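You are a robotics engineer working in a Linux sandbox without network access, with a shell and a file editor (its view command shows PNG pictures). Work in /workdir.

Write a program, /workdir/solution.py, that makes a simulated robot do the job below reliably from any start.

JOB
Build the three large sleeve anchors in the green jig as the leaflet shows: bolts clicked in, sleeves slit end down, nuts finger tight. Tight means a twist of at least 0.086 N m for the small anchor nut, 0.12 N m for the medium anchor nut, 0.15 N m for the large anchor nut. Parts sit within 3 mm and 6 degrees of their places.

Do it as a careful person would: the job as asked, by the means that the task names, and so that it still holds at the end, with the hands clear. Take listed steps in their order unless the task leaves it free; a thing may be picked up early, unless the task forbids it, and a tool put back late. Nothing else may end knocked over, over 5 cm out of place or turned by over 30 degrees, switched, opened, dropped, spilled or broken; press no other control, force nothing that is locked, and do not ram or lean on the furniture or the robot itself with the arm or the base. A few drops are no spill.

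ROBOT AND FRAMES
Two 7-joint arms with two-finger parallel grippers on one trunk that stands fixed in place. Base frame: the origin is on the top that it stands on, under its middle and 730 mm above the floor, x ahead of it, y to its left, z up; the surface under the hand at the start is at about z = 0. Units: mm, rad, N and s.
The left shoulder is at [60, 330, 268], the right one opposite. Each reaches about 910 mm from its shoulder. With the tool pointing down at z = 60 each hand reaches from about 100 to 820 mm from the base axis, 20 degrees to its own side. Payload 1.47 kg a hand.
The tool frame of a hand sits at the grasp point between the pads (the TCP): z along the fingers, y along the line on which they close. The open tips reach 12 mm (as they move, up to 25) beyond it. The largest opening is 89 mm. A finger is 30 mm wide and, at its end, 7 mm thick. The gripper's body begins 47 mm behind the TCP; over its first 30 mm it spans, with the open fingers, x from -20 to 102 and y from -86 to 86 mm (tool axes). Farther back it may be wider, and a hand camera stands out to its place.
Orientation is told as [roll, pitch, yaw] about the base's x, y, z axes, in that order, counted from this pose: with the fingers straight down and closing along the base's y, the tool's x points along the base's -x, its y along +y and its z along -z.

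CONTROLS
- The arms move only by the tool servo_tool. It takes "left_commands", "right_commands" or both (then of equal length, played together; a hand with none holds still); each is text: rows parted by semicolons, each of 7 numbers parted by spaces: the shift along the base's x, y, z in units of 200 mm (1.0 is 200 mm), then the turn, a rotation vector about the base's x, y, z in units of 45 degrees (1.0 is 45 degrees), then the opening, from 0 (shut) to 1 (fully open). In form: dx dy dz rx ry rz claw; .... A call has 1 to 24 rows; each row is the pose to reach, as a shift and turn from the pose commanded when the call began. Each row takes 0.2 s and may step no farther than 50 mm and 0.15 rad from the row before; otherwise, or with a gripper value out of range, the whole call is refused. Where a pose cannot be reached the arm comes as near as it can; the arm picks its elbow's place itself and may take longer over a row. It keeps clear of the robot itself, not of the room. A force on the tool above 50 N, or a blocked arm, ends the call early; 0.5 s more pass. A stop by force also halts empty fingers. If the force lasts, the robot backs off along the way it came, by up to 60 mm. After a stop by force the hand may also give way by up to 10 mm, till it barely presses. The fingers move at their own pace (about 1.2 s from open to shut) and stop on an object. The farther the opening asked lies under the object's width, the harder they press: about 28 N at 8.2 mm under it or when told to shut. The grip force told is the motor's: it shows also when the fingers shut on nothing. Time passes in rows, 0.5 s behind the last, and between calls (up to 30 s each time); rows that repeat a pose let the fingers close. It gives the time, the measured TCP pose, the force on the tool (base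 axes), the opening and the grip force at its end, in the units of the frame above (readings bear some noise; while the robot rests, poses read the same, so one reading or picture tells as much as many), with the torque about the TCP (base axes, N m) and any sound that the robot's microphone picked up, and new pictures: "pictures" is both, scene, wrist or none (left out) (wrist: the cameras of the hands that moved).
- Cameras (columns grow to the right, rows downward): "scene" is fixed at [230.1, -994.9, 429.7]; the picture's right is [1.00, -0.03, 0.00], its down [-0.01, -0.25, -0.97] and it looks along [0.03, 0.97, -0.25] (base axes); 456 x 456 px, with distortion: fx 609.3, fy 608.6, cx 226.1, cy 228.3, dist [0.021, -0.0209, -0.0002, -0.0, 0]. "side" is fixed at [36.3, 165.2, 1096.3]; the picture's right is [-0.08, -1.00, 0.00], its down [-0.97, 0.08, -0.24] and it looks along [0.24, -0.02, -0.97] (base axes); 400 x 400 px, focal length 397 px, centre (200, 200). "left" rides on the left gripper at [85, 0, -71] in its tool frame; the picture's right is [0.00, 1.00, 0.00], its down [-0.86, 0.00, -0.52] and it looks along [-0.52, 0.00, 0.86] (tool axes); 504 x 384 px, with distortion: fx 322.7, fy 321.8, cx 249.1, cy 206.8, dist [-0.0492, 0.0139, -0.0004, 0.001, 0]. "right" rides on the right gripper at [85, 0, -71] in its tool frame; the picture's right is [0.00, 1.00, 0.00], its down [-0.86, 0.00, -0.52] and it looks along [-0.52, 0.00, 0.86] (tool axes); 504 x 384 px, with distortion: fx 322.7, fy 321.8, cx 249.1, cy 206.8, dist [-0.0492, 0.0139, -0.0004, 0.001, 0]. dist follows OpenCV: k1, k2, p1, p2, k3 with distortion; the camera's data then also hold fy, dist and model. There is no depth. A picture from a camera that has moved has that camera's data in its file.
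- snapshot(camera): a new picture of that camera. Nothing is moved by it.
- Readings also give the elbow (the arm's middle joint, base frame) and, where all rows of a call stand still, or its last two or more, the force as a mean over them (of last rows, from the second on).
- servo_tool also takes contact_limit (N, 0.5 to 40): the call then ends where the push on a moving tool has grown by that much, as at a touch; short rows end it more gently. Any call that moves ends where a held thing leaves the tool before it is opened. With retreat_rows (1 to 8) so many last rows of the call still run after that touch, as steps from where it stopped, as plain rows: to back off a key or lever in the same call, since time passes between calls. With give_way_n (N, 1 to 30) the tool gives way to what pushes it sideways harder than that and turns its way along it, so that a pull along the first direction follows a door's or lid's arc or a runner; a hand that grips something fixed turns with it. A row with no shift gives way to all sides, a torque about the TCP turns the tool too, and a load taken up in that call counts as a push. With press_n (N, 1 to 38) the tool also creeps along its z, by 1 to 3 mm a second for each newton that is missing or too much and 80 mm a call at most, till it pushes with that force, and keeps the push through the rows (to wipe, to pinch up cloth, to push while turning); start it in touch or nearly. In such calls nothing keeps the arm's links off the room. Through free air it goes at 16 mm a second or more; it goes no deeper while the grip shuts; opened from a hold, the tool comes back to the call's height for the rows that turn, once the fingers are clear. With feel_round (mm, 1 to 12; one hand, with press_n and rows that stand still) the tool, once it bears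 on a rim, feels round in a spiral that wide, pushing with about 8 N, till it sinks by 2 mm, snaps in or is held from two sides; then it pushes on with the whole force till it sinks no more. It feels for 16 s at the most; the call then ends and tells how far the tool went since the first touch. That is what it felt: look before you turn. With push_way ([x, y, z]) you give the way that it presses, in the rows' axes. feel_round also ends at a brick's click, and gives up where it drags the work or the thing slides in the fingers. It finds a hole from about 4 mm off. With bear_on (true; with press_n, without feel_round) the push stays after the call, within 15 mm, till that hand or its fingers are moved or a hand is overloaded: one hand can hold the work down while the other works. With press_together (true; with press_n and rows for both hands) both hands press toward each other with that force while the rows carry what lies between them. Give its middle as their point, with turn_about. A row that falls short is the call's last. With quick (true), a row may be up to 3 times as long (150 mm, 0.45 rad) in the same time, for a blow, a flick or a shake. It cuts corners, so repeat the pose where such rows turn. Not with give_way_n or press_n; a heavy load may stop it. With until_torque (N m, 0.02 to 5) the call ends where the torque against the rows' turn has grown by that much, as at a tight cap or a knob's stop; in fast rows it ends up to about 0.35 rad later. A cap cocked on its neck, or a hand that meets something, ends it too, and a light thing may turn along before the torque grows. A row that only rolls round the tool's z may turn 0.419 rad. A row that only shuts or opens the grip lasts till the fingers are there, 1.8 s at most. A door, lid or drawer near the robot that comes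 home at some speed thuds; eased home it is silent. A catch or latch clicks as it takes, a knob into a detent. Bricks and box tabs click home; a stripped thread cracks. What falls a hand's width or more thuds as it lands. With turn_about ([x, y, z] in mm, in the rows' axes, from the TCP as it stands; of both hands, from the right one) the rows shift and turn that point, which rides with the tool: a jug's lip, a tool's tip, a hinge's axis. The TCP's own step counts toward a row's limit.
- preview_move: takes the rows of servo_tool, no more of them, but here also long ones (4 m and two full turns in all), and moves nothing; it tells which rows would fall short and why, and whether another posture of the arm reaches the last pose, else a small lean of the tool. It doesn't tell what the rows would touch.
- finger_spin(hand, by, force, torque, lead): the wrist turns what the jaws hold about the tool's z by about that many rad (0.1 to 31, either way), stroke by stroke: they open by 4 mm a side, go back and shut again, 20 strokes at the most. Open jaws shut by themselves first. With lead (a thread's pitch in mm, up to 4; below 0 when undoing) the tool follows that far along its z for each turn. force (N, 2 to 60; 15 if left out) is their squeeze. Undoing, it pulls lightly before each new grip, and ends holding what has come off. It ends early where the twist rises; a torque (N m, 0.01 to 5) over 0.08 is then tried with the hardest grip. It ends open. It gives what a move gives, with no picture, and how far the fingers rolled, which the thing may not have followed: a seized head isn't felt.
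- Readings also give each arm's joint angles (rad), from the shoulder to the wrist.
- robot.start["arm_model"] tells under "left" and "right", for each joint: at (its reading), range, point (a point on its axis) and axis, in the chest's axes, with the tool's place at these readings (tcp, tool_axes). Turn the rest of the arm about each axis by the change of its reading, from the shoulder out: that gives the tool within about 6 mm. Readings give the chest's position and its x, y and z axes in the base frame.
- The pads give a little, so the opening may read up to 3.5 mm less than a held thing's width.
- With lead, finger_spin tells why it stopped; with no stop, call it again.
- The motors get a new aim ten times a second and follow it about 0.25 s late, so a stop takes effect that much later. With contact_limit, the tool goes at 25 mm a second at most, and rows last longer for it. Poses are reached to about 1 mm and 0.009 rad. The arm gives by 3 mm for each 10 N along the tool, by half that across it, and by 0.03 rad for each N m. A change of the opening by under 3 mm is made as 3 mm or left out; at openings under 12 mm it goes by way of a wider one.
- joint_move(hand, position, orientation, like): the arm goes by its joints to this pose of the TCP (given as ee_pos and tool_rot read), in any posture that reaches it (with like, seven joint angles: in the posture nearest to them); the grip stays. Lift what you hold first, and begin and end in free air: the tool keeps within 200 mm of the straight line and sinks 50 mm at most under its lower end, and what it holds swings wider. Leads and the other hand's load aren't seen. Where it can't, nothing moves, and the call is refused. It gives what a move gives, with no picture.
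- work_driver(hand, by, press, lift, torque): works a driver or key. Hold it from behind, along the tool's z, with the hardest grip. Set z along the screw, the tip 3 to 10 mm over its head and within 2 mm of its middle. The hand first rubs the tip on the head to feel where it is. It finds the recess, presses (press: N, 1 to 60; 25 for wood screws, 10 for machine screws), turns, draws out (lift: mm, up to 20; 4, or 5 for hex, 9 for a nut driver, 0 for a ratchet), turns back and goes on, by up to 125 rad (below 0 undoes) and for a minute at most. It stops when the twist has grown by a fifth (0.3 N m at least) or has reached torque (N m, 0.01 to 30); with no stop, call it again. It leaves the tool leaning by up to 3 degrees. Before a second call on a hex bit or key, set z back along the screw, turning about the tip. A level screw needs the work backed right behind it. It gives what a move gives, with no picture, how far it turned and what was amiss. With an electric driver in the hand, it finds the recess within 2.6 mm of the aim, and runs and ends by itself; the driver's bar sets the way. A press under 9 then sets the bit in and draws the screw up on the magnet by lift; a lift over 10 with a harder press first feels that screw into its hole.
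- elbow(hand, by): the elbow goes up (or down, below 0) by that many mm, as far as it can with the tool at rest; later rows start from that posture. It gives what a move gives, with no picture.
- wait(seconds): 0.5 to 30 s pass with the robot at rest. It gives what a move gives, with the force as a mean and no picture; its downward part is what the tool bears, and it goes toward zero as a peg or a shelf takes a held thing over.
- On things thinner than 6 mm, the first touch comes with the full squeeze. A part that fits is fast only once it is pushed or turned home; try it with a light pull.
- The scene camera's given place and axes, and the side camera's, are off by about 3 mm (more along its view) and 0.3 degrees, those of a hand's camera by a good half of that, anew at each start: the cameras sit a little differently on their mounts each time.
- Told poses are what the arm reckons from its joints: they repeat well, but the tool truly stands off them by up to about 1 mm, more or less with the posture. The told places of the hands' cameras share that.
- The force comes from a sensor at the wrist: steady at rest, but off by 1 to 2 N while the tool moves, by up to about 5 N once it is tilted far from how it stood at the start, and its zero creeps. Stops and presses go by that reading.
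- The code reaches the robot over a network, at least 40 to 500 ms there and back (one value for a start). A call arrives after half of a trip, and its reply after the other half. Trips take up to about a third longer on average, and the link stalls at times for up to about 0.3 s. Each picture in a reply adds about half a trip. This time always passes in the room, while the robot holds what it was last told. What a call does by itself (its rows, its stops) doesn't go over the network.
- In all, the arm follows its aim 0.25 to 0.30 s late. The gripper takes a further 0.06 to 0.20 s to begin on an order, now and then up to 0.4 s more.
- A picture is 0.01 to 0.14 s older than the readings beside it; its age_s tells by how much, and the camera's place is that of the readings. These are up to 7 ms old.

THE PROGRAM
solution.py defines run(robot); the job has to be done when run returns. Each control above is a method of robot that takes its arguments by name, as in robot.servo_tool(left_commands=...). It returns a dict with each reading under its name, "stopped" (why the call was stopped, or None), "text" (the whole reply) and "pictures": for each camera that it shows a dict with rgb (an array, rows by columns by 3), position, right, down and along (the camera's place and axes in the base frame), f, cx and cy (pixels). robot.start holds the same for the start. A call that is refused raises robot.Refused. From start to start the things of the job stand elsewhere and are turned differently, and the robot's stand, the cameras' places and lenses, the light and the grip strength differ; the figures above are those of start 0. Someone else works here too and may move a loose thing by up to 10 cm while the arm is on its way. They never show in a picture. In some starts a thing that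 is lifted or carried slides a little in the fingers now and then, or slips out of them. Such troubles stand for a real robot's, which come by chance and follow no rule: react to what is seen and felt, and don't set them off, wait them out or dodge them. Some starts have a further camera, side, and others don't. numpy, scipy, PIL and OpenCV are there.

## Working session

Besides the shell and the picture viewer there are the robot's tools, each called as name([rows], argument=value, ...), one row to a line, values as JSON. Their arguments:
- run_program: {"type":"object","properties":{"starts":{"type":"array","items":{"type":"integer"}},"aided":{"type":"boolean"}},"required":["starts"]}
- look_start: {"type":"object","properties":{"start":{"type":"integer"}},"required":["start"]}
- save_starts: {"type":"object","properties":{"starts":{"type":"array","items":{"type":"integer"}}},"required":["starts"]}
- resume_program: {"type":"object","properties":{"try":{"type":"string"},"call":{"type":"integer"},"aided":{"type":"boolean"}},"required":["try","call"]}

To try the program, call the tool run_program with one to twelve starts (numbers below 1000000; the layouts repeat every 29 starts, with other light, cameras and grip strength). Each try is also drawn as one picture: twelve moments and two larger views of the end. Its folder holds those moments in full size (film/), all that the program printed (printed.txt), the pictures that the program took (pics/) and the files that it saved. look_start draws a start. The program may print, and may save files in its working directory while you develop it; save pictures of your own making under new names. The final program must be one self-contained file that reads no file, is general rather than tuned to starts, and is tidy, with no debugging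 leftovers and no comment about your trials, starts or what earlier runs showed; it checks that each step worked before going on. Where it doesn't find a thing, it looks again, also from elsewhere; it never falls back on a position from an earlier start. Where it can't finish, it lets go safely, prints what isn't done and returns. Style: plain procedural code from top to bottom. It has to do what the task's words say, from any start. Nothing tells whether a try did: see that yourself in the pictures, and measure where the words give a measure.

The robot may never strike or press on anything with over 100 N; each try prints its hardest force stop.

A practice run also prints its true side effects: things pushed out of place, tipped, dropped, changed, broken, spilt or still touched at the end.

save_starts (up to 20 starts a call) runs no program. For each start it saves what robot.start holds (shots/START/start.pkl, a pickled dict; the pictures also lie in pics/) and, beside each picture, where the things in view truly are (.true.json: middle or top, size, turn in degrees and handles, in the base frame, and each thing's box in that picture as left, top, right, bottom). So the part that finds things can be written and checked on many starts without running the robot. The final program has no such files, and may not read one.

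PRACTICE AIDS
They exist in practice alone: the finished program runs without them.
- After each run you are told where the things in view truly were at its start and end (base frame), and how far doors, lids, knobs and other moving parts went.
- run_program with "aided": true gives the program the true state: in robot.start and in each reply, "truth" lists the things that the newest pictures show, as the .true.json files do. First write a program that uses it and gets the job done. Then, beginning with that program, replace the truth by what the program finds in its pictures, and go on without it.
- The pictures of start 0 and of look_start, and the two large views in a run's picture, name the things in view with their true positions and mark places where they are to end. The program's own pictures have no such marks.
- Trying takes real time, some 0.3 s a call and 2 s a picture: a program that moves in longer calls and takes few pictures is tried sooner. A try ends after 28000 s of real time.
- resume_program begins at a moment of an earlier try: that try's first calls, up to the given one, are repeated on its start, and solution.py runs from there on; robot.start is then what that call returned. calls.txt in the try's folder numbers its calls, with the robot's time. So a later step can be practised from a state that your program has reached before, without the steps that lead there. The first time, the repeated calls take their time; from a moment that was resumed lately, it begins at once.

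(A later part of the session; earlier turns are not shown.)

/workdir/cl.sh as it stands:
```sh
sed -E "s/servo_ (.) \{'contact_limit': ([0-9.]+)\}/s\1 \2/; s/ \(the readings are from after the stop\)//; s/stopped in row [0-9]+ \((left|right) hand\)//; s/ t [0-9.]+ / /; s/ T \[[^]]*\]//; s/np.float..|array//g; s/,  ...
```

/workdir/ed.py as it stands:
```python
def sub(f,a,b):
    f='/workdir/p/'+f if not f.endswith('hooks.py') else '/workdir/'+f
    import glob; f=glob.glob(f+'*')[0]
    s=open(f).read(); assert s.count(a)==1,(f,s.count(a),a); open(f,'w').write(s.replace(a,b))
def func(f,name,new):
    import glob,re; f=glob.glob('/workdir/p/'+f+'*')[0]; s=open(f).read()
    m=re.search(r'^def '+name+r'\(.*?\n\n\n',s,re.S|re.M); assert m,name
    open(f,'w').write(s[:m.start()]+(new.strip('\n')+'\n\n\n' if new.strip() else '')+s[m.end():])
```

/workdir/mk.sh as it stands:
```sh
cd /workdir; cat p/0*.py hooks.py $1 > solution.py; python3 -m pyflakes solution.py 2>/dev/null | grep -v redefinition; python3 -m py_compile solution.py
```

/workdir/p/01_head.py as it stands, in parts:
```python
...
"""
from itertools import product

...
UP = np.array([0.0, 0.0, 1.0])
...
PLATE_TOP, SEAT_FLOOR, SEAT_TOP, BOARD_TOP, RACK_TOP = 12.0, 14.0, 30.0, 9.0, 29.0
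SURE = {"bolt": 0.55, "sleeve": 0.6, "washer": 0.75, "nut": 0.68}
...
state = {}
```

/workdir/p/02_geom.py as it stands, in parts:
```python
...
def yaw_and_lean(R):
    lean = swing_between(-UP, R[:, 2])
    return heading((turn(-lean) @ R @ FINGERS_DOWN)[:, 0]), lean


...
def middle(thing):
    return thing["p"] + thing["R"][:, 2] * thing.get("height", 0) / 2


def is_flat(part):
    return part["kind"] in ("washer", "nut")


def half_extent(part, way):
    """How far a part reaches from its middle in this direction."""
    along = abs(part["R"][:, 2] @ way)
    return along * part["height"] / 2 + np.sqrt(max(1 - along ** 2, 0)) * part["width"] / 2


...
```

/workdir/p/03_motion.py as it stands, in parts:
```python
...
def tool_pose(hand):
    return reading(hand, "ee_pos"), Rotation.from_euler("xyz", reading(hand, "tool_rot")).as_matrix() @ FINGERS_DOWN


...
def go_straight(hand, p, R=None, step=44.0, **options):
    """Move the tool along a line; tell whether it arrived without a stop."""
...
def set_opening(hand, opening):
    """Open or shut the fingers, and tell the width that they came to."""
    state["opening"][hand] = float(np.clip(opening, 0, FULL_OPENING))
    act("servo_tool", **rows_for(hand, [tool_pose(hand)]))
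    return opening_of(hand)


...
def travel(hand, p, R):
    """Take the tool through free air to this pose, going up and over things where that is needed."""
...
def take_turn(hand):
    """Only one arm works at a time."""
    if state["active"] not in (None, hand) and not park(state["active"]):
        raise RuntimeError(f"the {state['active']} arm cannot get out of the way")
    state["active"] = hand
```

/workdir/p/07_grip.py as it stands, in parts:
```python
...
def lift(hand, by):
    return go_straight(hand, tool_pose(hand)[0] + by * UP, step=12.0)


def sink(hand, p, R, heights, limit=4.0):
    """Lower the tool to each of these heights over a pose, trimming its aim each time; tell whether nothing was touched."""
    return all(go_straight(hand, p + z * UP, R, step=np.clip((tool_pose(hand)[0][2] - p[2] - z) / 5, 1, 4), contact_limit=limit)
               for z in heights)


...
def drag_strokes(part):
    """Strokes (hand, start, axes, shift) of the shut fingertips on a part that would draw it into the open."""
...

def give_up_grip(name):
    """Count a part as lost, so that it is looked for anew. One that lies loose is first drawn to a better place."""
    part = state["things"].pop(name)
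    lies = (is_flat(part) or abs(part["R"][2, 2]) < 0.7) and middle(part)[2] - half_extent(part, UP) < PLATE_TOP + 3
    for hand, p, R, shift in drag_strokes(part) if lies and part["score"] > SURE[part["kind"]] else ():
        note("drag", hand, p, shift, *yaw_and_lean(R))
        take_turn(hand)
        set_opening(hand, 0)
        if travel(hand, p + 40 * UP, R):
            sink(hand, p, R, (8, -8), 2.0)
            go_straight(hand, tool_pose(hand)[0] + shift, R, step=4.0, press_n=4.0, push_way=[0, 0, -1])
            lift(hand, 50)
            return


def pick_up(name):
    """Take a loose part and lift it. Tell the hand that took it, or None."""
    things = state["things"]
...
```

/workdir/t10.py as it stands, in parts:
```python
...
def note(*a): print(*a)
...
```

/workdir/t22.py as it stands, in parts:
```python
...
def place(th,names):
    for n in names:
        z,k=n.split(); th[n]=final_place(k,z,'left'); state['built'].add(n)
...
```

```bash
cd /workdir && python3 ev.py 026 027 028 029| sed -E 's/( TF){3,}/ TF*/g; s/( REF){2,}/ REF*/g; s/ p[0-9]+\*?//g; s/S1[0-2]//g'; grep -E -A9 "^drag" runs/027_start62/log.txt | sh cl.sh | cut -c1-200 | head -24; grep -A7 "^drag" runs/02[689]*/log.txt | sh cl.sh | cut -c17-200 | grep -v joint_
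```

```text
026_start66  |mb+ NO drag++ down+ down slid(1.0,-15.0)+
027_start62  |ss+ NO drag REF* TF drag REF* TF drag REF* TF drag REF* TF drag REF* TF drag REF* TF drag REF* TF drag REF* TF drag REF* TF drag REF* TF drag REF* TF drag REF* TF drag REF* TF++ NO drag REF* TF drag REF* TF drag REF* TF drag REF* TF drag REF* TF drag REF* TF drag REF* TF drag REF* TF drag REF* TF drag REF* TF drag REF* TF drag REF* TF++ NO drag REF* TF drag REF* TF drag REF* TF drag REF* TF drag REF* TF drag REF* TF drag REF* TF drag REF* TF drag REF* TF drag REF* TF drag REF* TF drag REF* TF drag REF* TF drag REF* TF++ NO drag REF* TF drag REF* TF drag REF* TF drag REF* TF drag REF* TF drag REF* TF drag REF* TF drag REF* TF drag REF* TF drag REF* TF drag REF* TF drag REF* TF drag REF* TF drag REF* TF drag REF* TF drag REF* TF++ NO drag REF* TF drag REF* TF drag REF* TF drag REF* TF drag REF* TF drag REF* TF drag REF* TF drag REF* TF drag REF* TF drag REF* TF drag REF* TF drag REF* TF++ NO drag REF* TF drag REF* TF drag REF* TF drag REF* TF drag REF* TF drag REF* TF drag REF* TF drag REF* TF drag REF* TF drag REF* TF drag REF* TF drag REF* TF++ NO drag REF* TF drag REF* TF drag REF* TF drag REF* TF drag REF* TF drag REF* TF drag REF* TF drag REF* TF drag REF* TF drag REF* TF drag REF* TF drag REF* TF drag REF* TF drag REF* TF drag REF* TF drag REF* TF drag REF* TF++ NO drag REF* TF drag REF* TF drag REF* TF drag REF* TF drag REF* TF drag REF* TF drag REF* TF drag REF* TF drag REF* TF drag REF* TF drag REF* TF drag REF* TF++ NO drag REF* TF drag REF* TF drag REF* TF drag REF* TF drag REF* TF drag REF* TF drag REF* TF drag REF* TF drag REF* TF drag REF* TF drag REF* TF drag REF* TF drag REF* TF++ NO drag REF* TF drag REF* TF drag REF* TF drag REF* TF drag REF* TF drag REF* TF drag REF* TF drag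 REF* TF drag REF* TF drag REF* TF drag REF* TF drag REF* TF
028_start59  |sw+ NO drag++ NO drag++
029_start68  |mw+ NO++ NO++ NO drag++ MISSED++ NO drag++ NO drag++
drag left [142.31,294.62,39.85] [63.64,-63.64,0.0] 0.52 [0.61,0.35,-0.0]
 #30 joint_ r [459.8,-330.1,718.6] [-0.002,1.002,-3.14] F [0.0,1.4,0.7] w 88.9 0.0
 #31 servo_ l [460.0,330.1,718.0] [0.0,1.0,-3.141] F [0.5,0.5,-2.0] w 0.0 22.1
 REFUSED joint_move [142.31148578860856,294.6181685464774,119.84660119704101] it found no way there; nothing moved
 #33 joint_ l [386.8,206.5,348.1] [-0.168,0.047,1.845] F [0.8,0.1,-1.3] w 0.0 22.6
 REFUSED joint_move [142.31148578860856,294.6181685464774,119.84660119704101] it found no way there; nothing moved
 #35 joint_ l [265.2,217.2,207.2] [0.237,-0.166,1.173] F [1.1,0.1,-0.4] w 0.0 22.8
 REFUSED joint_move [142.31148578860856,294.6181685464774,119.84660119704101] it found no way there; nothing moved
 #37 joint_ l [201.1,248.2,156.2] [0.473,-0.129,0.831] F [0.5,0.4,-0.4] w 0.0 23.0
 REFUSED joint_move [142.31148578860856,294.6181685464774,119.84660119704101] it found no way there; nothing moved
--
drag left [148.25,306.08,39.85] [23.29,86.93,0.0] 2.09 [-0.35,0.61,0.0]
 #39 servo_ l [201.1,248.2,156.2] [0.473,-0.129,0.834] F [0.8,0.5,-0.3] w 0.0 22.4
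 REFUSED joint_move [148.25169091802238,306.0799072089871,119.84660119704101] it found no way there; nothing moved
 #41 joint_ l [174.0,295.7,134.6] [0.572,-0.049,1.465] F [0.6,0.2,-0.3] w 0.0 22.9
 REFUSED joint_move [148.25169091802238,306.0799072089871,119.84660119704101] it found no way there; nothing moved
 #43 joint_ l [158.7,304.8,126.4] [0.634,-0.023,1.782] F [0.6,0.0,-0.3] w 0.0 22.4
 REFUSED joint_move [148.25169091802238,306.0799072089871,119.84660119704101] it found no way there; nothing moved
 REFUSED joint_move [152.6817102259892,306.18160253321616,123.18940671760544] it found no way there; nothing moved
 TRAVEL FAILED left [148.25,306.08,79.85] 2.09 [-0.35,0.61,0.0]
drag left [141.8,293.96,39.85] [38.97,-22.5,0.0] 0.52 [0.61,0.35,-0.0]
 #46 servo_ l [158.7,304.8,126.4] [0.634,-0.022,1.779] F [0.7,-0.1,-0.8] w 0.0 22.0
 REFUSED joint_move [141.8029461962953,293.9554268466805,79.84660119704101] it found no way there; nothing moved
 REFUSED joint_move [146.00284322805334,299.7130206445978,101.41764777653975] it found no way there; nothing moved
/log.txt:drag left [176.24,388.3,41.85] [38.97,22.5,0.0] 3.14 [-0.55,0.0,0.0]
/log.txt- #31 servo_ l [460.0,329.9,718.0] [-0.004,1.0,3.14] F [-0.1,-0.5,0.1] w 0.0 23.1
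/log.txt- #33 sl 2.0 [176.4,388.9,50.8] [0.546,-0.001,-3.14] F [-0.1,0.3,0.4] w 0.0 22.7
/log.txt- #34 sl 2.0 [176.7,388.3,39.8] [0.555,-0.002,3.133] F [0.0,0.3,4.3] w 0.0 22.9 : touch
/log.txt- #35 servo_ l {'press_n': 4.0,'push_way': [0,0,-1]} [215.2,410.6,39.7] [0.553,0.002,3.141] F [-2.6,-1.1,5.3] w 0.0 22.8
/log.txt- #36 servo_ l [215.0,410.7,89.1] [0.55,0.005,-3.14] F [-0.4,-0.2,0.3] w 0.0 22.5

/log.txt:drag left [205.02,404.65,27.69] [45.0,77.94,0.0] -0.0 [-0.55,0.0,0.0]
/log.txt- #31 servo_ l [459.7,330.0,718.2] [0.002,1.0,-3.136] F [-0.3,-0.7,-0.2] w 0.0 22.6
/log.txt- #33 sl 2.0 [205.3,404.8,36.0] [-0.555,0.005,0.0] F [0.7,-0.8,-0.4] w 0.0 22.8
/log.txt- #34 sl 2.0 [205.0,404.7,26.2] [-0.545,-0.002,0.0] F [0.8,-0.7,0.5] w 0.0 22.7 : touch
/log.txt- #35 servo_ l {'press_n': 4.0,'push_way': [0,0,-1]} [249.9,481.6,23.1] [-0.552,0.0,-0.003] F [-1.3,-3.3,4.7] w 0.0 22.9
/log.txt- #36 servo_ l [249.9,482.0,71.8] [-0.546,0.0,-0.002] F [1.0,-0.9,-0.4] w 0.0 23.5

/log.txt:drag left [229.68,442.4,28.34] [63.64,63.64,0.0] 3.14 [-0.3,0.0,0.0]
/log.txt- #68 servo_ l [460.1,330.2,718.0] [0.003,1.002,3.141] F [-0.6,-0.5,0.1] w 0.0 22.6
/log.txt- #70 sl 2.0 [229.8,442.1,37.0] [0.299,0.002,3.14] F [0.6,-0.7,-0.2] w 0.0 22.9
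/log.txt- #71 sl 2.0 [230.6,442.7,27.5] [0.299,0.0,3.14] F [0.0,-0.6,0.6] w 0.0 22.6 : touch
/log.txt- #72 servo_ l {'press_n': 4.0,'push_way': [0,0,-1]} [293.2,506.4,49.8] [0.3,-0.003,-3.14] F [0.9,-0.9,0.0] w 0.0 22.9
/log.txt- #73 servo_ l [292.8,505.6,100.2] [0.298,-0.002,-3.138] F [0.5,-0.5,-0.4] w 0.0 22.6

/log.txt:drag right [275.47,-12.44,47.02] [-63.64,-63.64,0.0] 3.14 [-0.0,-0.7,0.0]
/log.txt- #89 servo_ r [459.9,-329.7,717.2] [-0.003,1.0,3.137] F [0.3,0.4,-0.5] w 0.0 22.8
/log.txt- #92 sr 2.0 [276.1,-12.9,54.5] [-0.002,0.698,-3.138] F [0.7,0.7,-0.5] w 0.0 22.0
/log.txt- #93 sr 2.0 [275.2,-11.5,42.4] [0.007,0.707,-3.135] F [0.2,0.0,-0.2] w 0.0 22.9 : touch
/log.txt- #94 servo_ r {'press_n': 4.0,'push_way': [0,0,-1]} [212.5,-74.3,28.4] [-0.005,0.7,3.14] F [2.9,2.5,4.0] w 0.0 22.8

/log.txt:drag left [239.83,-51.04,32.0] [-45.0,-77.94,0.0] 0.0 [-0.0,-0.55,0.0]
/log.txt- #153 servo_ l [460.2,330.3,718.4] [-0.003,0.998,3.138] F [0.5,1.9,1.6] w 0.0 20.4
/log.txt- #156 sl 2.0 [240.2,-51.1,40.2] [-0.007,-0.546,0.005] F [-0.1,1.6,1.1] w 0.0 20.2
/log.txt- #157 sl 2.0 [239.9,-51.2,33.4] [-0.007,-0.546,0.004] F [-0.6,1.6,1.4] w 0.0 19.6 : touch

/log.txt:drag left [206.63,-106.8,27.77] [-38.97,22.5,0.0] 0.52 [-0.02,0.04,0.0]
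/log.txt- #191 servo_ l [460.5,329.8,717.9] [-0.002,1.0,3.14] F [0.6,2.0,1.7] w 0.0 20.9
/log.txt- #194 sl 2.0 [206.6,-106.8,36.4] [-0.003,0.049,0.524] F [-0.2,1.4,0.0] w 0.0 21.0
/log.txt- #195 sl 2.0 [206.6,-106.6,27.8] [-0.003,0.047,0.524] F [-0.4,1.3,0.5] w 0.0 21.4 : touch
/log.txt- #196 servo_ l {'press_n': 4.0,'push_way': [0,0,-1]} [167.7,-84.6,27.7] [0.0,0.052,0.524] F [0.5,0.6,3.2] w 0.0 21.2
```

```bash
cd /workdir && python3 - <<'E'
from ed import *
sub('01','from itertools import product','from itertools import islice, product')
func('07','give_up_grip','''
def give_up_grip(name):
    """Count a part as lost, so that it is looked for anew. One that lies loose is first drawn to a better place."""
    part = state["things"].pop(name)
    lies = (is_flat(part) or abs(part["R"][2, 2]) < 0.7) and middle(part)[2] - half_extent(part, UP) < PLATE_TOP + 3
    if not lies or part["score"] < SURE[part["kind"]]:
        return
    for hand, p, R, shift in islice(drag_strokes(part), 4):
        note("drag", hand, p, shift, *yaw_and_lean(R))
        take_turn(hand)
        set_opening(hand, 0)
        if travel(hand, p + 40 * UP, R):
            sink(hand, p, R, (8, -8), 2.0)
            go_straight(hand, tool_pose(hand)[0] + shift, R, step=4.0, press_n=4.0, push_way=[0, 0, -1])
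            lift(hand, 50)
            return
''')
E
sh mk.sh; cat > ev.sh <<'E'
python3 /workdir/ev.py $@ | sed -E 's/( drag REF.{0,8} TF){2,}/ dragTF*/g; s/( TF){3,}/ TF*/g; s/( REF){2,}/ REF*/g; s/ p[0-9]+\*//g; s/S12//g'
E
```

```text
(no output)
```

run_program(starts=[89,94,96,98,99,101,102,105,106,112])

```text
start 89: the program ran to its end; ended at 1339 s after 473 calls; force stops 0; side effects: none; picture: runs/030_start89/film.png
truly, at the start (base frame, mm): small slit sleeve middle [97.0, 189.0, 29.0], turned 144.0 degrees; small anchor washer middle [263.0, -444.0, 19.0], turned -94.0 degrees; medium slit sleeve middle [188.0, 282.0, 35.0], turned -31.0 degrees; medium anchor washer middle [273.0, -312.0, 19.0], turned -94.0 degrees; large slit sleeve middle [190.0, 16.0, 41.0], turned -128.0 degrees; large anchor washer middle [268.0, -378.0, 19.0], turned -94.0 degrees; small cone bolt middle [344.0, 133.0, 54.0], turned -93.0 degrees; small anchor nut middle [150.0, -535.0, 5.0], turned 98.0 degrees; medium cone bolt middle [349.0, 243.0, 62.0], turned -93.0 degrees; medium anchor nut middle [228.0, -259.0, 11.0], turned -90.0 degrees; large cone bolt middle [346.0, 188.0, 69.0], turned -93.0 degrees; large anchor nut middle [174.0, -79.0, 8.0], turned 6.0 degrees; sleeve anchor leaflet middle [518.0, 51.0, 133.0], turned -87.0 degrees; bolt and sleeve board middle [311.0, 190.0, 15.0], turned -93.0 degrees; nut and washer board middle [233.0, -375.0, 11.0], turned -94.0 degrees
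truly, at the end (base frame, mm): small slit sleeve middle [290.0, 5.0, 61.0], turned 115.0 degrees; small anchor washer middle [290.0, 6.0, 92.0], turned -5.0 degrees; medium slit sleeve middle [290.0, -80.0, 67.0], turned -1.0 degrees; medium anchor washer middle [290.0, -80.0, 104.0], turned -50.0 degrees; large slit sleeve middle [290.0, -165.0, 73.0], turned -173.0 degrees; large anchor washer middle [290.0, -164.0, 116.0], turned -47.0 degrees; small cone bolt middle [290.0, 5.0, 59.0], turned -121.0 degrees; small anchor nut middle [290.0, 5.0, 98.0], turned -121.0 degrees; medium cone bolt middle [290.0, -80.0, 67.0], turned -138.0 degrees; medium anchor nut middle [290.0, -80.0, 111.0], turned -76.0 degrees; large cone bolt middle [290.0, -165.0, 74.0], turned -139.0 degrees; large anchor nut middle [290.0, -165.0, 125.0], turned 107.0 degrees

start 94: the program ran to its end; ended at 1398 s after 474 calls; force stops 0; side effects: none; picture: runs/030_start94/film.png
truly, at the start (base frame, mm): small slit sleeve middle [114.0, 177.0, 29.0], turned 155.0 degrees; small anchor washer middle [345.0, -226.0, 19.0], turned -90.0 degrees; medium slit sleeve middle [449.0, 453.0, 35.0], turned -8.0 degrees; medium anchor washer middle [345.0, -94.0, 19.0], turned -90.0 degrees; large slit sleeve middle [190.0, 166.0, 41.0], turned 73.0 degrees; large anchor washer middle [345.0, -160.0, 19.0], turned -90.0 degrees; small cone bolt middle [345.0, 345.0, 54.0], turned -90.0 degrees; small anchor nut middle [516.0, -61.0, 5.0], turned -102.0 degrees; medium cone bolt middle [345.0, 455.0, 62.0], turned -90.0 degrees; medium anchor nut middle [189.0, -76.0, 6.0], turned -166.0 degrees; large cone bolt middle [345.0, 400.0, 69.0], turned -90.0 degrees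; large anchor nut middle [125.0, -212.0, 8.0], turned -80.0 degrees; sleeve anchor leaflet middle [550.0, 186.0, 133.0], turned -95.0 degrees; bolt and sleeve board middle [310.0, 400.0, 15.0], turned -90.0 degrees; nut and washer board middle [310.0, -160.0, 11.0], turned -90.0 degrees
truly, at the end (base frame, mm): small slit sleeve middle [290.0, 205.0, 61.0], turned -176.0 degrees; small anchor washer middle [290.0, 205.0, 92.0], turned -60.0 degrees; medium slit sleeve middle [290.0, 119.0, 67.0], turned -62.0 degrees; medium anchor washer middle [291.0, 120.0, 104.0], turned -75.0 degrees; large slit sleeve middle [290.0, 35.0, 73.0], turned 72.0 degrees; large anchor washer middle [290.0, 35.0, 116.0], turned -60.0 degrees; small cone bolt middle [290.0, 205.0, 59.0], turned -120.0 degrees; small anchor nut middle [290.0, 205.0, 98.0], turned -25.0 degrees; medium cone bolt middle [290.0, 120.0, 67.0], turned -166.0 degrees; medium anchor nut middle [290.0, 120.0, 111.0], turned -145.0 degrees; large cone bolt middle [290.0, 35.0, 74.0], turned -149.0 degrees; large anchor nut middle [290.0, 35.0, 125.0], turned 18.0 degrees

start 96: the program ran to its end; ended at 1204 s after 426 calls; force stops 0; side effects: none; picture: runs/030_start96/film.png
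truly, at the start (base frame, mm): small slit sleeve middle [203.0, 268.0, 29.0], turned -144.0 degrees; small anchor washer middle [274.0, -441.0, 19.0], turned -93.0 degrees; medium slit sleeve middle [290.0, 332.0, 35.0], turned -117.0 degrees; medium anchor washer middle [280.0, -309.0, 19.0], turned -93.0 degrees; large slit sleeve middle [452.0, 270.0, 41.0], turned -41.0 degrees; large anchor washer middle [277.0, -375.0, 19.0], turned -93.0 degrees; small cone bolt middle [345.0, 145.0, 54.0], turned -90.0 degrees; small anchor nut middle [414.0, -110.0, 5.0], turned -6.0 degrees; medium cone bolt middle [345.0, 255.0, 62.0], turned -90.0 degrees; medium anchor nut middle [365.0, -212.0, 6.0], turned 10.0 degrees; large cone bolt middle [345.0, 200.0, 69.0], turned -90.0 degrees; large anchor nut middle [124.0, -78.0, 8.0], turned -91.0 degrees; bolt and sleeve board middle [310.0, 200.0, 15.0], turned -90.0 degrees; sleeve anchor leaflet middle [570.0, 14.0, 133.0], turned -88.0 degrees; nut and washer board middle [242.0, -373.0, 11.0], turned -93.0 degrees
truly, at the end (base frame, mm): small slit sleeve middle [290.0, 5.0, 61.0], turned -174.0 degrees; small anchor washer middle [290.0, 5.0, 92.0], turned -3.0 degrees; medium slit sleeve middle [290.0, -80.0, 67.0], turned -172.0 degrees; medium anchor washer middle [290.0, -80.0, 104.0], turned -54.0 degrees; large slit sleeve middle [291.0, -165.0, 73.0], turned -114.0 degrees; large anchor washer middle [291.0, -165.0, 116.0], turned -45.0 degrees; small cone bolt middle [290.0, 5.0, 59.0], turned -116.0 degrees; small anchor nut middle [290.0, 5.0, 98.0], turned -61.0 degrees; medium cone bolt middle [290.0, -80.0, 67.0], turned -135.0 degrees; medium anchor nut middle [290.0, -80.0, 111.0], turned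 49.0 degrees; large cone bolt middle [290.0, -165.0, 74.0], turned -136.0 degrees; large anchor nut middle [290.0, -165.0, 125.0], turned 153.0 degrees

start 98: the program ran to its end; ended at 1241 s after 430 calls; force stops 0; side effects: none; picture: runs/030_start98/film.png
truly, at the start (base frame, mm): small slit sleeve middle [418.0, 241.0, 29.0], turned -180.0 degrees; small anchor washer middle [274.0, -341.0, 19.0], turned -75.0 degrees; medium slit sleeve middle [407.0, 41.0, 35.0], turned 11.0 degrees; medium anchor washer middle [240.0, -214.0, 19.0], turned -75.0 degrees; large slit sleeve middle [163.0, 350.0, 41.0], turned 149.0 degrees; large anchor washer middle [257.0, -278.0, 19.0], turned -75.0 degrees; small cone bolt middle [345.0, 245.0, 54.0], turned -90.0 degrees; small anchor nut middle [362.0, 100.0, 5.0], turned -68.0 degrees; medium cone bolt middle [345.0, 355.0, 62.0], turned -90.0 degrees; medium anchor nut middle [389.0, -123.0, 6.0], turned -138.0 degrees; large cone bolt middle [345.0, 300.0, 69.0], turned -90.0 degrees; large anchor nut middle [152.0, -107.0, 8.0], turned 130.0 degrees; sleeve anchor leaflet middle [576.0, 75.0, 133.0], turned -98.0 degrees; nut and washer board middle [223.0, -287.0, 11.0], turned -75.0 degrees; bolt and sleeve board middle [310.0, 300.0, 15.0], turned -90.0 degrees
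truly, at the end (base frame, mm): small slit sleeve middle [290.0, 105.0, 61.0], turned 165.0 degrees; small anchor washer middle [290.0, 105.0, 92.0], turned -15.0 degrees; medium slit sleeve middle [290.0, 20.0, 67.0], turned 11.0 degrees; medium anchor washer middle [290.0, 20.0, 104.0], turned -60.0 degrees; large slit sleeve middle [290.0, -65.0, 73.0], turned -1.0 degrees; large anchor washer middle [290.0, -65.0, 116.0], turned -60.0 degrees; small cone bolt middle [290.0, 105.0, 59.0], turned -120.0 degrees; small anchor nut middle [290.0, 105.0, 98.0], turned -49.0 degrees; medium cone bolt middle [290.0, 20.0, 67.0], turned -150.0 degrees; medium anchor nut middle [290.0, 20.0, 111.0], turned -57.0 degrees; large cone bolt middle [290.0, -65.0, 74.0], turned -150.0 degrees; large anchor nut middle [290.0, -65.0, 125.0], turned -118.0 degrees

start 99: the program ran to its end; ended at 1499 s after 505 calls; force stops 0; side effects: none; picture: runs/030_start99/film.png
truly, at the start (base frame, mm): small slit sleeve middle [315.0, 196.0, 29.0], turned 112.0 degrees; small anchor washer middle [317.0, -318.0, 19.0], turned -54.0 degrees; medium slit sleeve middle [147.0, 419.0, 35.0], turned 136.0 degrees; medium anchor washer middle [240.0, -211.0, 19.0], turned -54.0 degrees; large slit sleeve middle [183.0, -78.0, 41.0], turned -161.0 degrees; large anchor washer middle [278.0, -265.0, 19.0], turned -54.0 degrees; small cone bolt middle [394.0, 282.0, 54.0], turned -89.0 degrees; small anchor nut middle [211.0, 36.0, 5.0], turned 142.0 degrees; medium cone bolt middle [392.0, 392.0, 62.0], turned -89.0 degrees; medium anchor nut middle [382.0, -63.0, 6.0], turned -8.0 degrees; large cone bolt middle [393.0, 337.0, 69.0], turned -89.0 degrees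; large anchor nut middle [150.0, -220.0, 15.0], turned 176.0 degrees; bolt and sleeve board middle [358.0, 337.0, 15.0], turned -89.0 degrees; sleeve anchor leaflet middle [556.0, -38.0, 133.0], turned -77.0 degrees; nut and washer board middle [250.0, -285.0, 11.0], turned -54.0 degrees
truly, at the end (base frame, mm): small slit sleeve middle [290.0, 105.0, 61.0], turned 96.0 degrees; small anchor washer middle [289.0, 105.0, 92.0], turned 3.0 degrees; medium slit sleeve middle [290.0, 20.0, 67.0], turned 31.0 degrees; medium anchor washer middle [290.0, 21.0, 104.0], turned -24.0 degrees; large slit sleeve middle [290.0, -65.0, 73.0], turned -146.0 degrees; large anchor washer middle [290.0, -65.0, 116.0], turned -24.0 degrees; small cone bolt middle [290.0, 105.0, 59.0], turned -102.0 degrees; small anchor nut middle [290.0, 105.0, 98.0], turned 139.0 degrees; medium cone bolt middle [290.0, 20.0, 67.0], turned -164.0 degrees; medium anchor nut middle [290.0, 20.0, 111.0], turned -120.0 degrees; large cone bolt middle [290.0, -65.0, 74.0], turned -149.0 degrees; large anchor nut middle [290.0, -65.0, 125.0], turned -129.0 degrees

start 101: the program ran to its end; ended at 1209 s after 457 calls; force stops 0; side effects: none; picture: runs/030_start101/film.png
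truly, at the start (base frame, mm): small slit sleeve middle [357.0, -120.0, 29.0], turned 62.0 degrees; small anchor washer middle [275.0, -432.0, 19.0], turned -103.0 degrees; medium slit sleeve middle [399.0, -127.0, 35.0], turned 140.0 degrees; medium anchor washer middle [304.0, -303.0, 19.0], turned -103.0 degrees; large slit sleeve middle [178.0, 36.0, 41.0], turned 102.0 degrees; large anchor washer middle [290.0, -367.0, 19.0], turned -103.0 degrees; small cone bolt middle [321.0, 182.0, 54.0], turned -72.0 degrees; small anchor nut middle [492.0, -413.0, 5.0], turned 45.0 degrees; medium cone bolt middle [288.0, 287.0, 62.0], turned -72.0 degrees; medium anchor nut middle [184.0, -200.0, 6.0], turned -19.0 degrees; large cone bolt middle [305.0, 235.0, 69.0], turned -72.0 degrees; large anchor nut middle [164.0, -68.0, 8.0], turned 52.0 degrees; sleeve anchor leaflet middle [558.0, -166.0, 133.0], turned -87.0 degrees; bolt and sleeve board middle [271.0, 224.0, 15.0], turned -72.0 degrees; nut and washer board middle [255.0, -360.0, 11.0], turned -103.0 degrees
truly, at the end (base frame, mm): small slit sleeve middle [290.0, 5.0, 61.0], turned 91.0 degrees; small anchor washer middle [291.0, 5.0, 92.0], turned -13.0 degrees; medium slit sleeve middle [290.0, -80.0, 67.0], turned 33.0 degrees; medium anchor washer middle [290.0, -80.0, 104.0], turned -51.0 degrees; large slit sleeve middle [291.0, -165.0, 73.0], turned 56.0 degrees; large anchor washer middle [290.0, -164.0, 116.0], turned -58.0 degrees; small cone bolt middle [290.0, 5.0, 59.0], turned -102.0 degrees; small anchor nut middle [290.0, 5.0, 98.0], turned -60.0 degrees; medium cone bolt middle [290.0, -80.0, 67.0], turned -117.0 degrees; medium anchor nut middle [290.0, -80.0, 111.0], turned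 -70.0 degrees; large cone bolt middle [290.0, -165.0, 74.0], turned -117.0 degrees; large anchor nut middle [290.0, -165.0, 125.0], turned 47.0 degrees

start 102: the program ran to its end; ended at 1356 s after 462 calls; force stops 0; side effects: none; picture: runs/030_start102/film.png
truly, at the start (base frame, mm): small slit sleeve middle [346.0, 565.0, 29.0], turned -18.0 degrees; small anchor washer middle [323.0, -18.0, 19.0], turned -96.0 degrees; medium slit sleeve middle [88.0, 526.0, 10.0], turned -77.0 degrees; medium anchor washer middle [335.0, 113.0, 19.0], turned -96.0 degrees; large slit sleeve middle [424.0, 595.0, 41.0], turned 101.0 degrees; large anchor washer middle [329.0, 48.0, 19.0], turned -96.0 degrees; small cone bolt middle [236.0, 546.0, 54.0], turned -73.0 degrees; small anchor nut middle [349.0, 267.0, 5.0], turned -56.0 degrees; medium cone bolt middle [203.0, 651.0, 62.0], turned -73.0 degrees; medium anchor nut middle [496.0, 92.0, 6.0], turned 94.0 degrees; large cone bolt middle [219.0, 598.0, 69.0], turned -73.0 degrees; large anchor nut middle [454.0, -80.0, 8.0], turned -169.0 degrees; nut and washer board middle [294.0, 51.0, 11.0], turned -96.0 degrees; bolt and sleeve board middle [186.0, 588.0, 15.0], turned -73.0 degrees; sleeve anchor leaflet middle [570.0, 338.0, 133.0], turned -93.0 degrees
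truly, at the end (base frame, mm): small slit sleeve middle [290.0, 406.0, 61.0], turned -34.0 degrees; small anchor washer middle [290.0, 405.0, 92.0], turned -22.0 degrees; medium slit sleeve middle [290.0, 320.0, 67.0], turned 15.0 degrees; medium anchor washer middle [290.0, 320.0, 104.0], turned -51.0 degrees; large slit sleeve middle [290.0, 235.0, 73.0], turned 56.0 degrees; large anchor washer middle [290.0, 235.0, 116.0], turned -62.0 degrees; small cone bolt middle [290.0, 405.0, 59.0], turned -106.0 degrees; small anchor nut middle [290.0, 405.0, 98.0], turned -48.0 degrees; medium cone bolt middle [290.0, 320.0, 67.0], turned -133.0 degrees; medium anchor nut middle [290.0, 320.0, 111.0], turned -177.0 degrees; large cone bolt middle [290.0, 235.0, 74.0], turned -148.0 degrees; large anchor nut middle [290.0, 235.0, 125.0], turned 3.0 degrees

start 105: the program ran to its end; ended at 1297 s after 468 calls; force stops 0; side effects: none; picture: runs/030_start105/film.png
truly, at the start (base frame, mm): small slit sleeve middle [270.0, 461.0, 8.0], turned -19.0 degrees; small anchor washer middle [345.0, -326.0, 19.0], turned -90.0 degrees; medium slit sleeve middle [395.0, 26.0, 35.0], turned -33.0 degrees; medium anchor washer middle [345.0, -194.0, 19.0], turned -90.0 degrees; large slit sleeve middle [369.0, 330.0, 41.0], turned -112.0 degrees; large anchor washer middle [345.0, -260.0, 19.0], turned -90.0 degrees; small cone bolt middle [232.0, 273.0, 54.0], turned -108.0 degrees; small anchor nut middle [373.0, -104.0, 5.0], turned 71.0 degrees; medium cone bolt middle [267.0, 378.0, 62.0], turned -108.0 degrees; medium anchor nut middle [283.0, -427.0, 6.0], turned -152.0 degrees; large cone bolt middle [249.0, 326.0, 69.0], turned -108.0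 degrees; large anchor nut middle [179.0, -176.0, 8.0], turned -54.0 degrees; nut and washer board middle [310.0, -260.0, 11.0], turned -90.0 degrees; sleeve anchor leaflet middle [564.0, 76.0, 133.0], turned -84.0 degrees; bolt and sleeve board middle [216.0, 337.0, 15.0], turned -108.0 degrees
truly, at the end (base frame, mm): small slit sleeve middle [290.0, 105.0, 61.0], turned -44.0 degrees; small anchor washer middle [290.0, 105.0, 92.0], turned -30.0 degrees; medium slit sleeve middle [290.0, 20.0, 67.0], turned -46.0 degrees; medium anchor washer middle [289.0, 20.0, 104.0], turned -60.0 degrees; large slit sleeve middle [291.0, -65.0, 73.0], turned -171.0 degrees; large anchor washer middle [290.0, -65.0, 116.0], turned -60.0 degrees; small cone bolt middle [290.0, 105.0, 59.0], turned -141.0 degrees; small anchor nut middle [290.0, 105.0, 98.0], turned 121.0 degrees; medium cone bolt middle [290.0, 20.0, 67.0], turned 176.0 degrees; medium anchor nut middle [290.0, 20.0, 111.0], turned -116.0 degrees; large cone bolt middle [290.0, -65.0, 74.0], turned -158.0 degrees; large anchor nut middle [290.0, -65.0, 125.0], turned 122.0 degrees

start 106: the program ran to its end; ended at 1513 s after 514 calls; force stops 0; side effects: none; picture: runs/030_start106/film.png
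truly, at the start (base frame, mm): small slit sleeve middle [217.0, 259.0, 8.0], turned -93.0 degrees; small anchor washer middle [290.0, -351.0, 19.0], turned -79.0 degrees; medium slit sleeve middle [378.0, 131.0, 35.0], turned 136.0 degrees; medium anchor washer middle [266.0, -221.0, 19.0], turned -79.0 degrees; large slit sleeve middle [144.0, -1.0, 41.0], turned 109.0 degrees; large anchor washer middle [278.0, -286.0, 19.0], turned -79.0 degrees; small cone bolt middle [358.0, 270.0, 54.0], turned -94.0 degrees; small anchor nut middle [437.0, 3.0, 5.0], turned -156.0 degrees; medium cone bolt middle [366.0, 379.0, 62.0], turned -94.0 degrees; medium anchor nut middle [376.0, -1.0, 6.0], turned -150.0 degrees; large cone bolt middle [362.0, 324.0, 69.0], turned -94.0 degrees; large anchor nut middle [390.0, -210.0, 8.0], turned 20.0 degrees; bolt and sleeve board middle [327.0, 327.0, 15.0], turned -94.0 degrees; sleeve anchor leaflet middle [597.0, -6.0, 133.0], turned -85.0 degrees; nut and washer board middle [244.0, -293.0, 11.0], turned -79.0 degrees
truly, at the end (base frame, mm): small slit sleeve middle [290.0, 105.0, 61.0], turned -59.0 degrees; small anchor washer middle [290.0, 105.0, 92.0], turned -19.0 degrees; medium slit sleeve middle [290.0, 20.0, 67.0], turned 105.0 degrees; medium anchor washer middle [290.0, 20.0, 104.0], turned -49.0 degrees; large slit sleeve middle [290.0, -65.0, 73.0], turned 66.0 degrees; large anchor washer middle [290.0, -65.0, 116.0], turned -51.0 degrees; small cone bolt middle [290.0, 105.0, 59.0], turned -124.0 degrees; small anchor nut middle [290.0, 105.0, 98.0], turned 121.0 degrees; medium cone bolt middle [290.0, 20.0, 67.0], turned -158.0 degrees; medium anchor nut middle [290.0, 20.0, 111.0], turned -177.0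 degrees; large cone bolt middle [290.0, -65.0, 74.0], turned -160.0 degrees; large anchor nut middle [290.0, -65.0, 125.0], turned 169.0 degrees

start 112: the program ran to its end; ended at 1217 s after 429 calls; force stops 0; side effects: none; picture: runs/030_start112/film.png
truly, at the start (base frame, mm): small slit sleeve middle [306.0, 122.0, 29.0], turned -175.0 degrees; small anchor washer middle [325.0, -262.0, 19.0], turned -89.0 degrees; medium slit sleeve middle [133.0, 46.0, 35.0], turned -48.0 degrees; medium anchor washer middle [324.0, -130.0, 19.0], turned -89.0 degrees; large slit sleeve middle [66.0, 212.0, 41.0], turned -33.0 degrees; large anchor washer middle [325.0, -196.0, 19.0], turned -89.0 degrees; small cone bolt middle [323.0, 320.0, 54.0], turned -85.0 degrees; small anchor nut middle [357.0, -18.0, 5.0], turned 60.0 degrees; medium cone bolt middle [312.0, 429.0, 62.0], turned -85.0 degrees; medium anchor nut middle [166.0, -100.0, 6.0], turned 42.0 degrees; large cone bolt middle [317.0, 375.0, 69.0], turned -85.0 degrees; large anchor nut middle [182.0, -375.0, 8.0], turned 27.0 degrees; sleeve anchor leaflet middle [533.0, 7.0, 133.0], turned -92.0 degrees; bolt and sleeve board middle [283.0, 371.0, 15.0], turned -85.0 degrees; nut and washer board middle [290.0, -196.0, 11.0], turned -89.0 degrees
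truly, at the end (base frame, mm): small slit sleeve middle [240.0, 155.0, 61.0], turned 154.0 degrees; small anchor washer middle [240.0, 156.0, 92.0], turned -30.0 degrees; medium slit sleeve middle [240.0, 70.0, 67.0], turned -108.0 degrees; medium anchor washer middle [240.0, 70.0, 104.0], turned -59.0 degrees; large slit sleeve middle [240.0, -15.0, 73.0], turned -62.0 degrees; large anchor washer middle [240.0, -15.0, 116.0], turned -59.0 degrees; small cone bolt middle [240.0, 155.0, 59.0], turned -129.0 degrees; small anchor nut middle [240.0, 155.0, 98.0], turned 131.0 degrees; medium cone bolt middle [240.0, 70.0, 67.0], turned -160.0 degrees; medium anchor nut middle [240.0, 70.0, 111.0], turned 122.0 degrees; large cone bolt middle [240.0, -15.0, 74.0], turned -160.0 degrees; large anchor nut middle [240.0, -15.0, 125.0], turned 66.0 degrees
```

```bash
cd /workdir && cat mk.sh ev.sh && wc -l p/*.py hooks.py && sh ev.sh 030 | head -150
```

```text
cd /workdir; cat p/0*.py hooks.py $1 > solution.py; python3 -m pyflakes solution.py 2>/dev/null | grep -v redefinition; python3 -m py_compile solution.py
python3 /workdir/ev.py $@ | sed -E 's/( drag REF.{0,8} TF){2,}/ dragTF*/g; s/( TF){3,}/ TF*/g; s/( REF){2,}/ REF*/g; s/ p[0-9]+\*//g; s/S12//g'
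   56 p/01_head.py
  198 p/02_geom.py
  225 p/03_motion.py
  138 p/04_vision.py
  216 p/05_search.py
   56 p/06_survey.py
  413 p/07_grip.py
  236 p/08_build.py
   42 hooks.py
 1580 total
030_start89  |lb p25 |mb |sb |ls |ms |ss down+ |lw caught |mw caught |sw |ln |sn |mn down+ END11
030_start94  |lb |mb |sb |ls |ms |ss |lw caught |mw |sw |ln down+ |mn |sn NO++ down+ END11
030_start96  |lb |mb |sb slid(18.0,-36.0) TF slid(0.0,29.5) |ls |ms |ss |lw slid(-2.0,-1.3) slid(-2.0,1.2) |mw |sw |ln down+ |mn |sn END11
030_start98  |lb |mb p19 |sb |ls |ms |ss |lw |mw |sw |ln |mn |sn END11
030_start99  |lb |mb |sb caught |ls |ms |ss sits0.54 |lw |mw |sw |mn |sn LOST++ NO++ |ln NO++ END11
030_start101  |lb |mb |sb |ls |ms caught |ss |lw |mw |sw |ln |mn down+ |sn down+ END11
030_start102  |lb |mb |sb slid(3.0,1.0) caught |ls |ss caught |ms REF down slid(1.5,-2.5)+ |lw caught |mw |sw caught |ln |mn down+ |sn down+ END11
030_start105  |lb |mb |sb |ls |ms |ss down+ down+ |lw |mw |sw |ln down+ |mn |sn END11
030_start106  |lb caught |mb caught |sb |ls |ms |ss down+ down slid(-2.0,9.3)+ |lw caught |mw |sw |ln |mn |sn slid(2.5,-1.6) down+ slid(3.0,-1.6) down+ down+ END11
030_start112  |lb caught |mb |sb |ls |ms |ss |lw |mw |sw |ln down+ |mn |sn END11
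```

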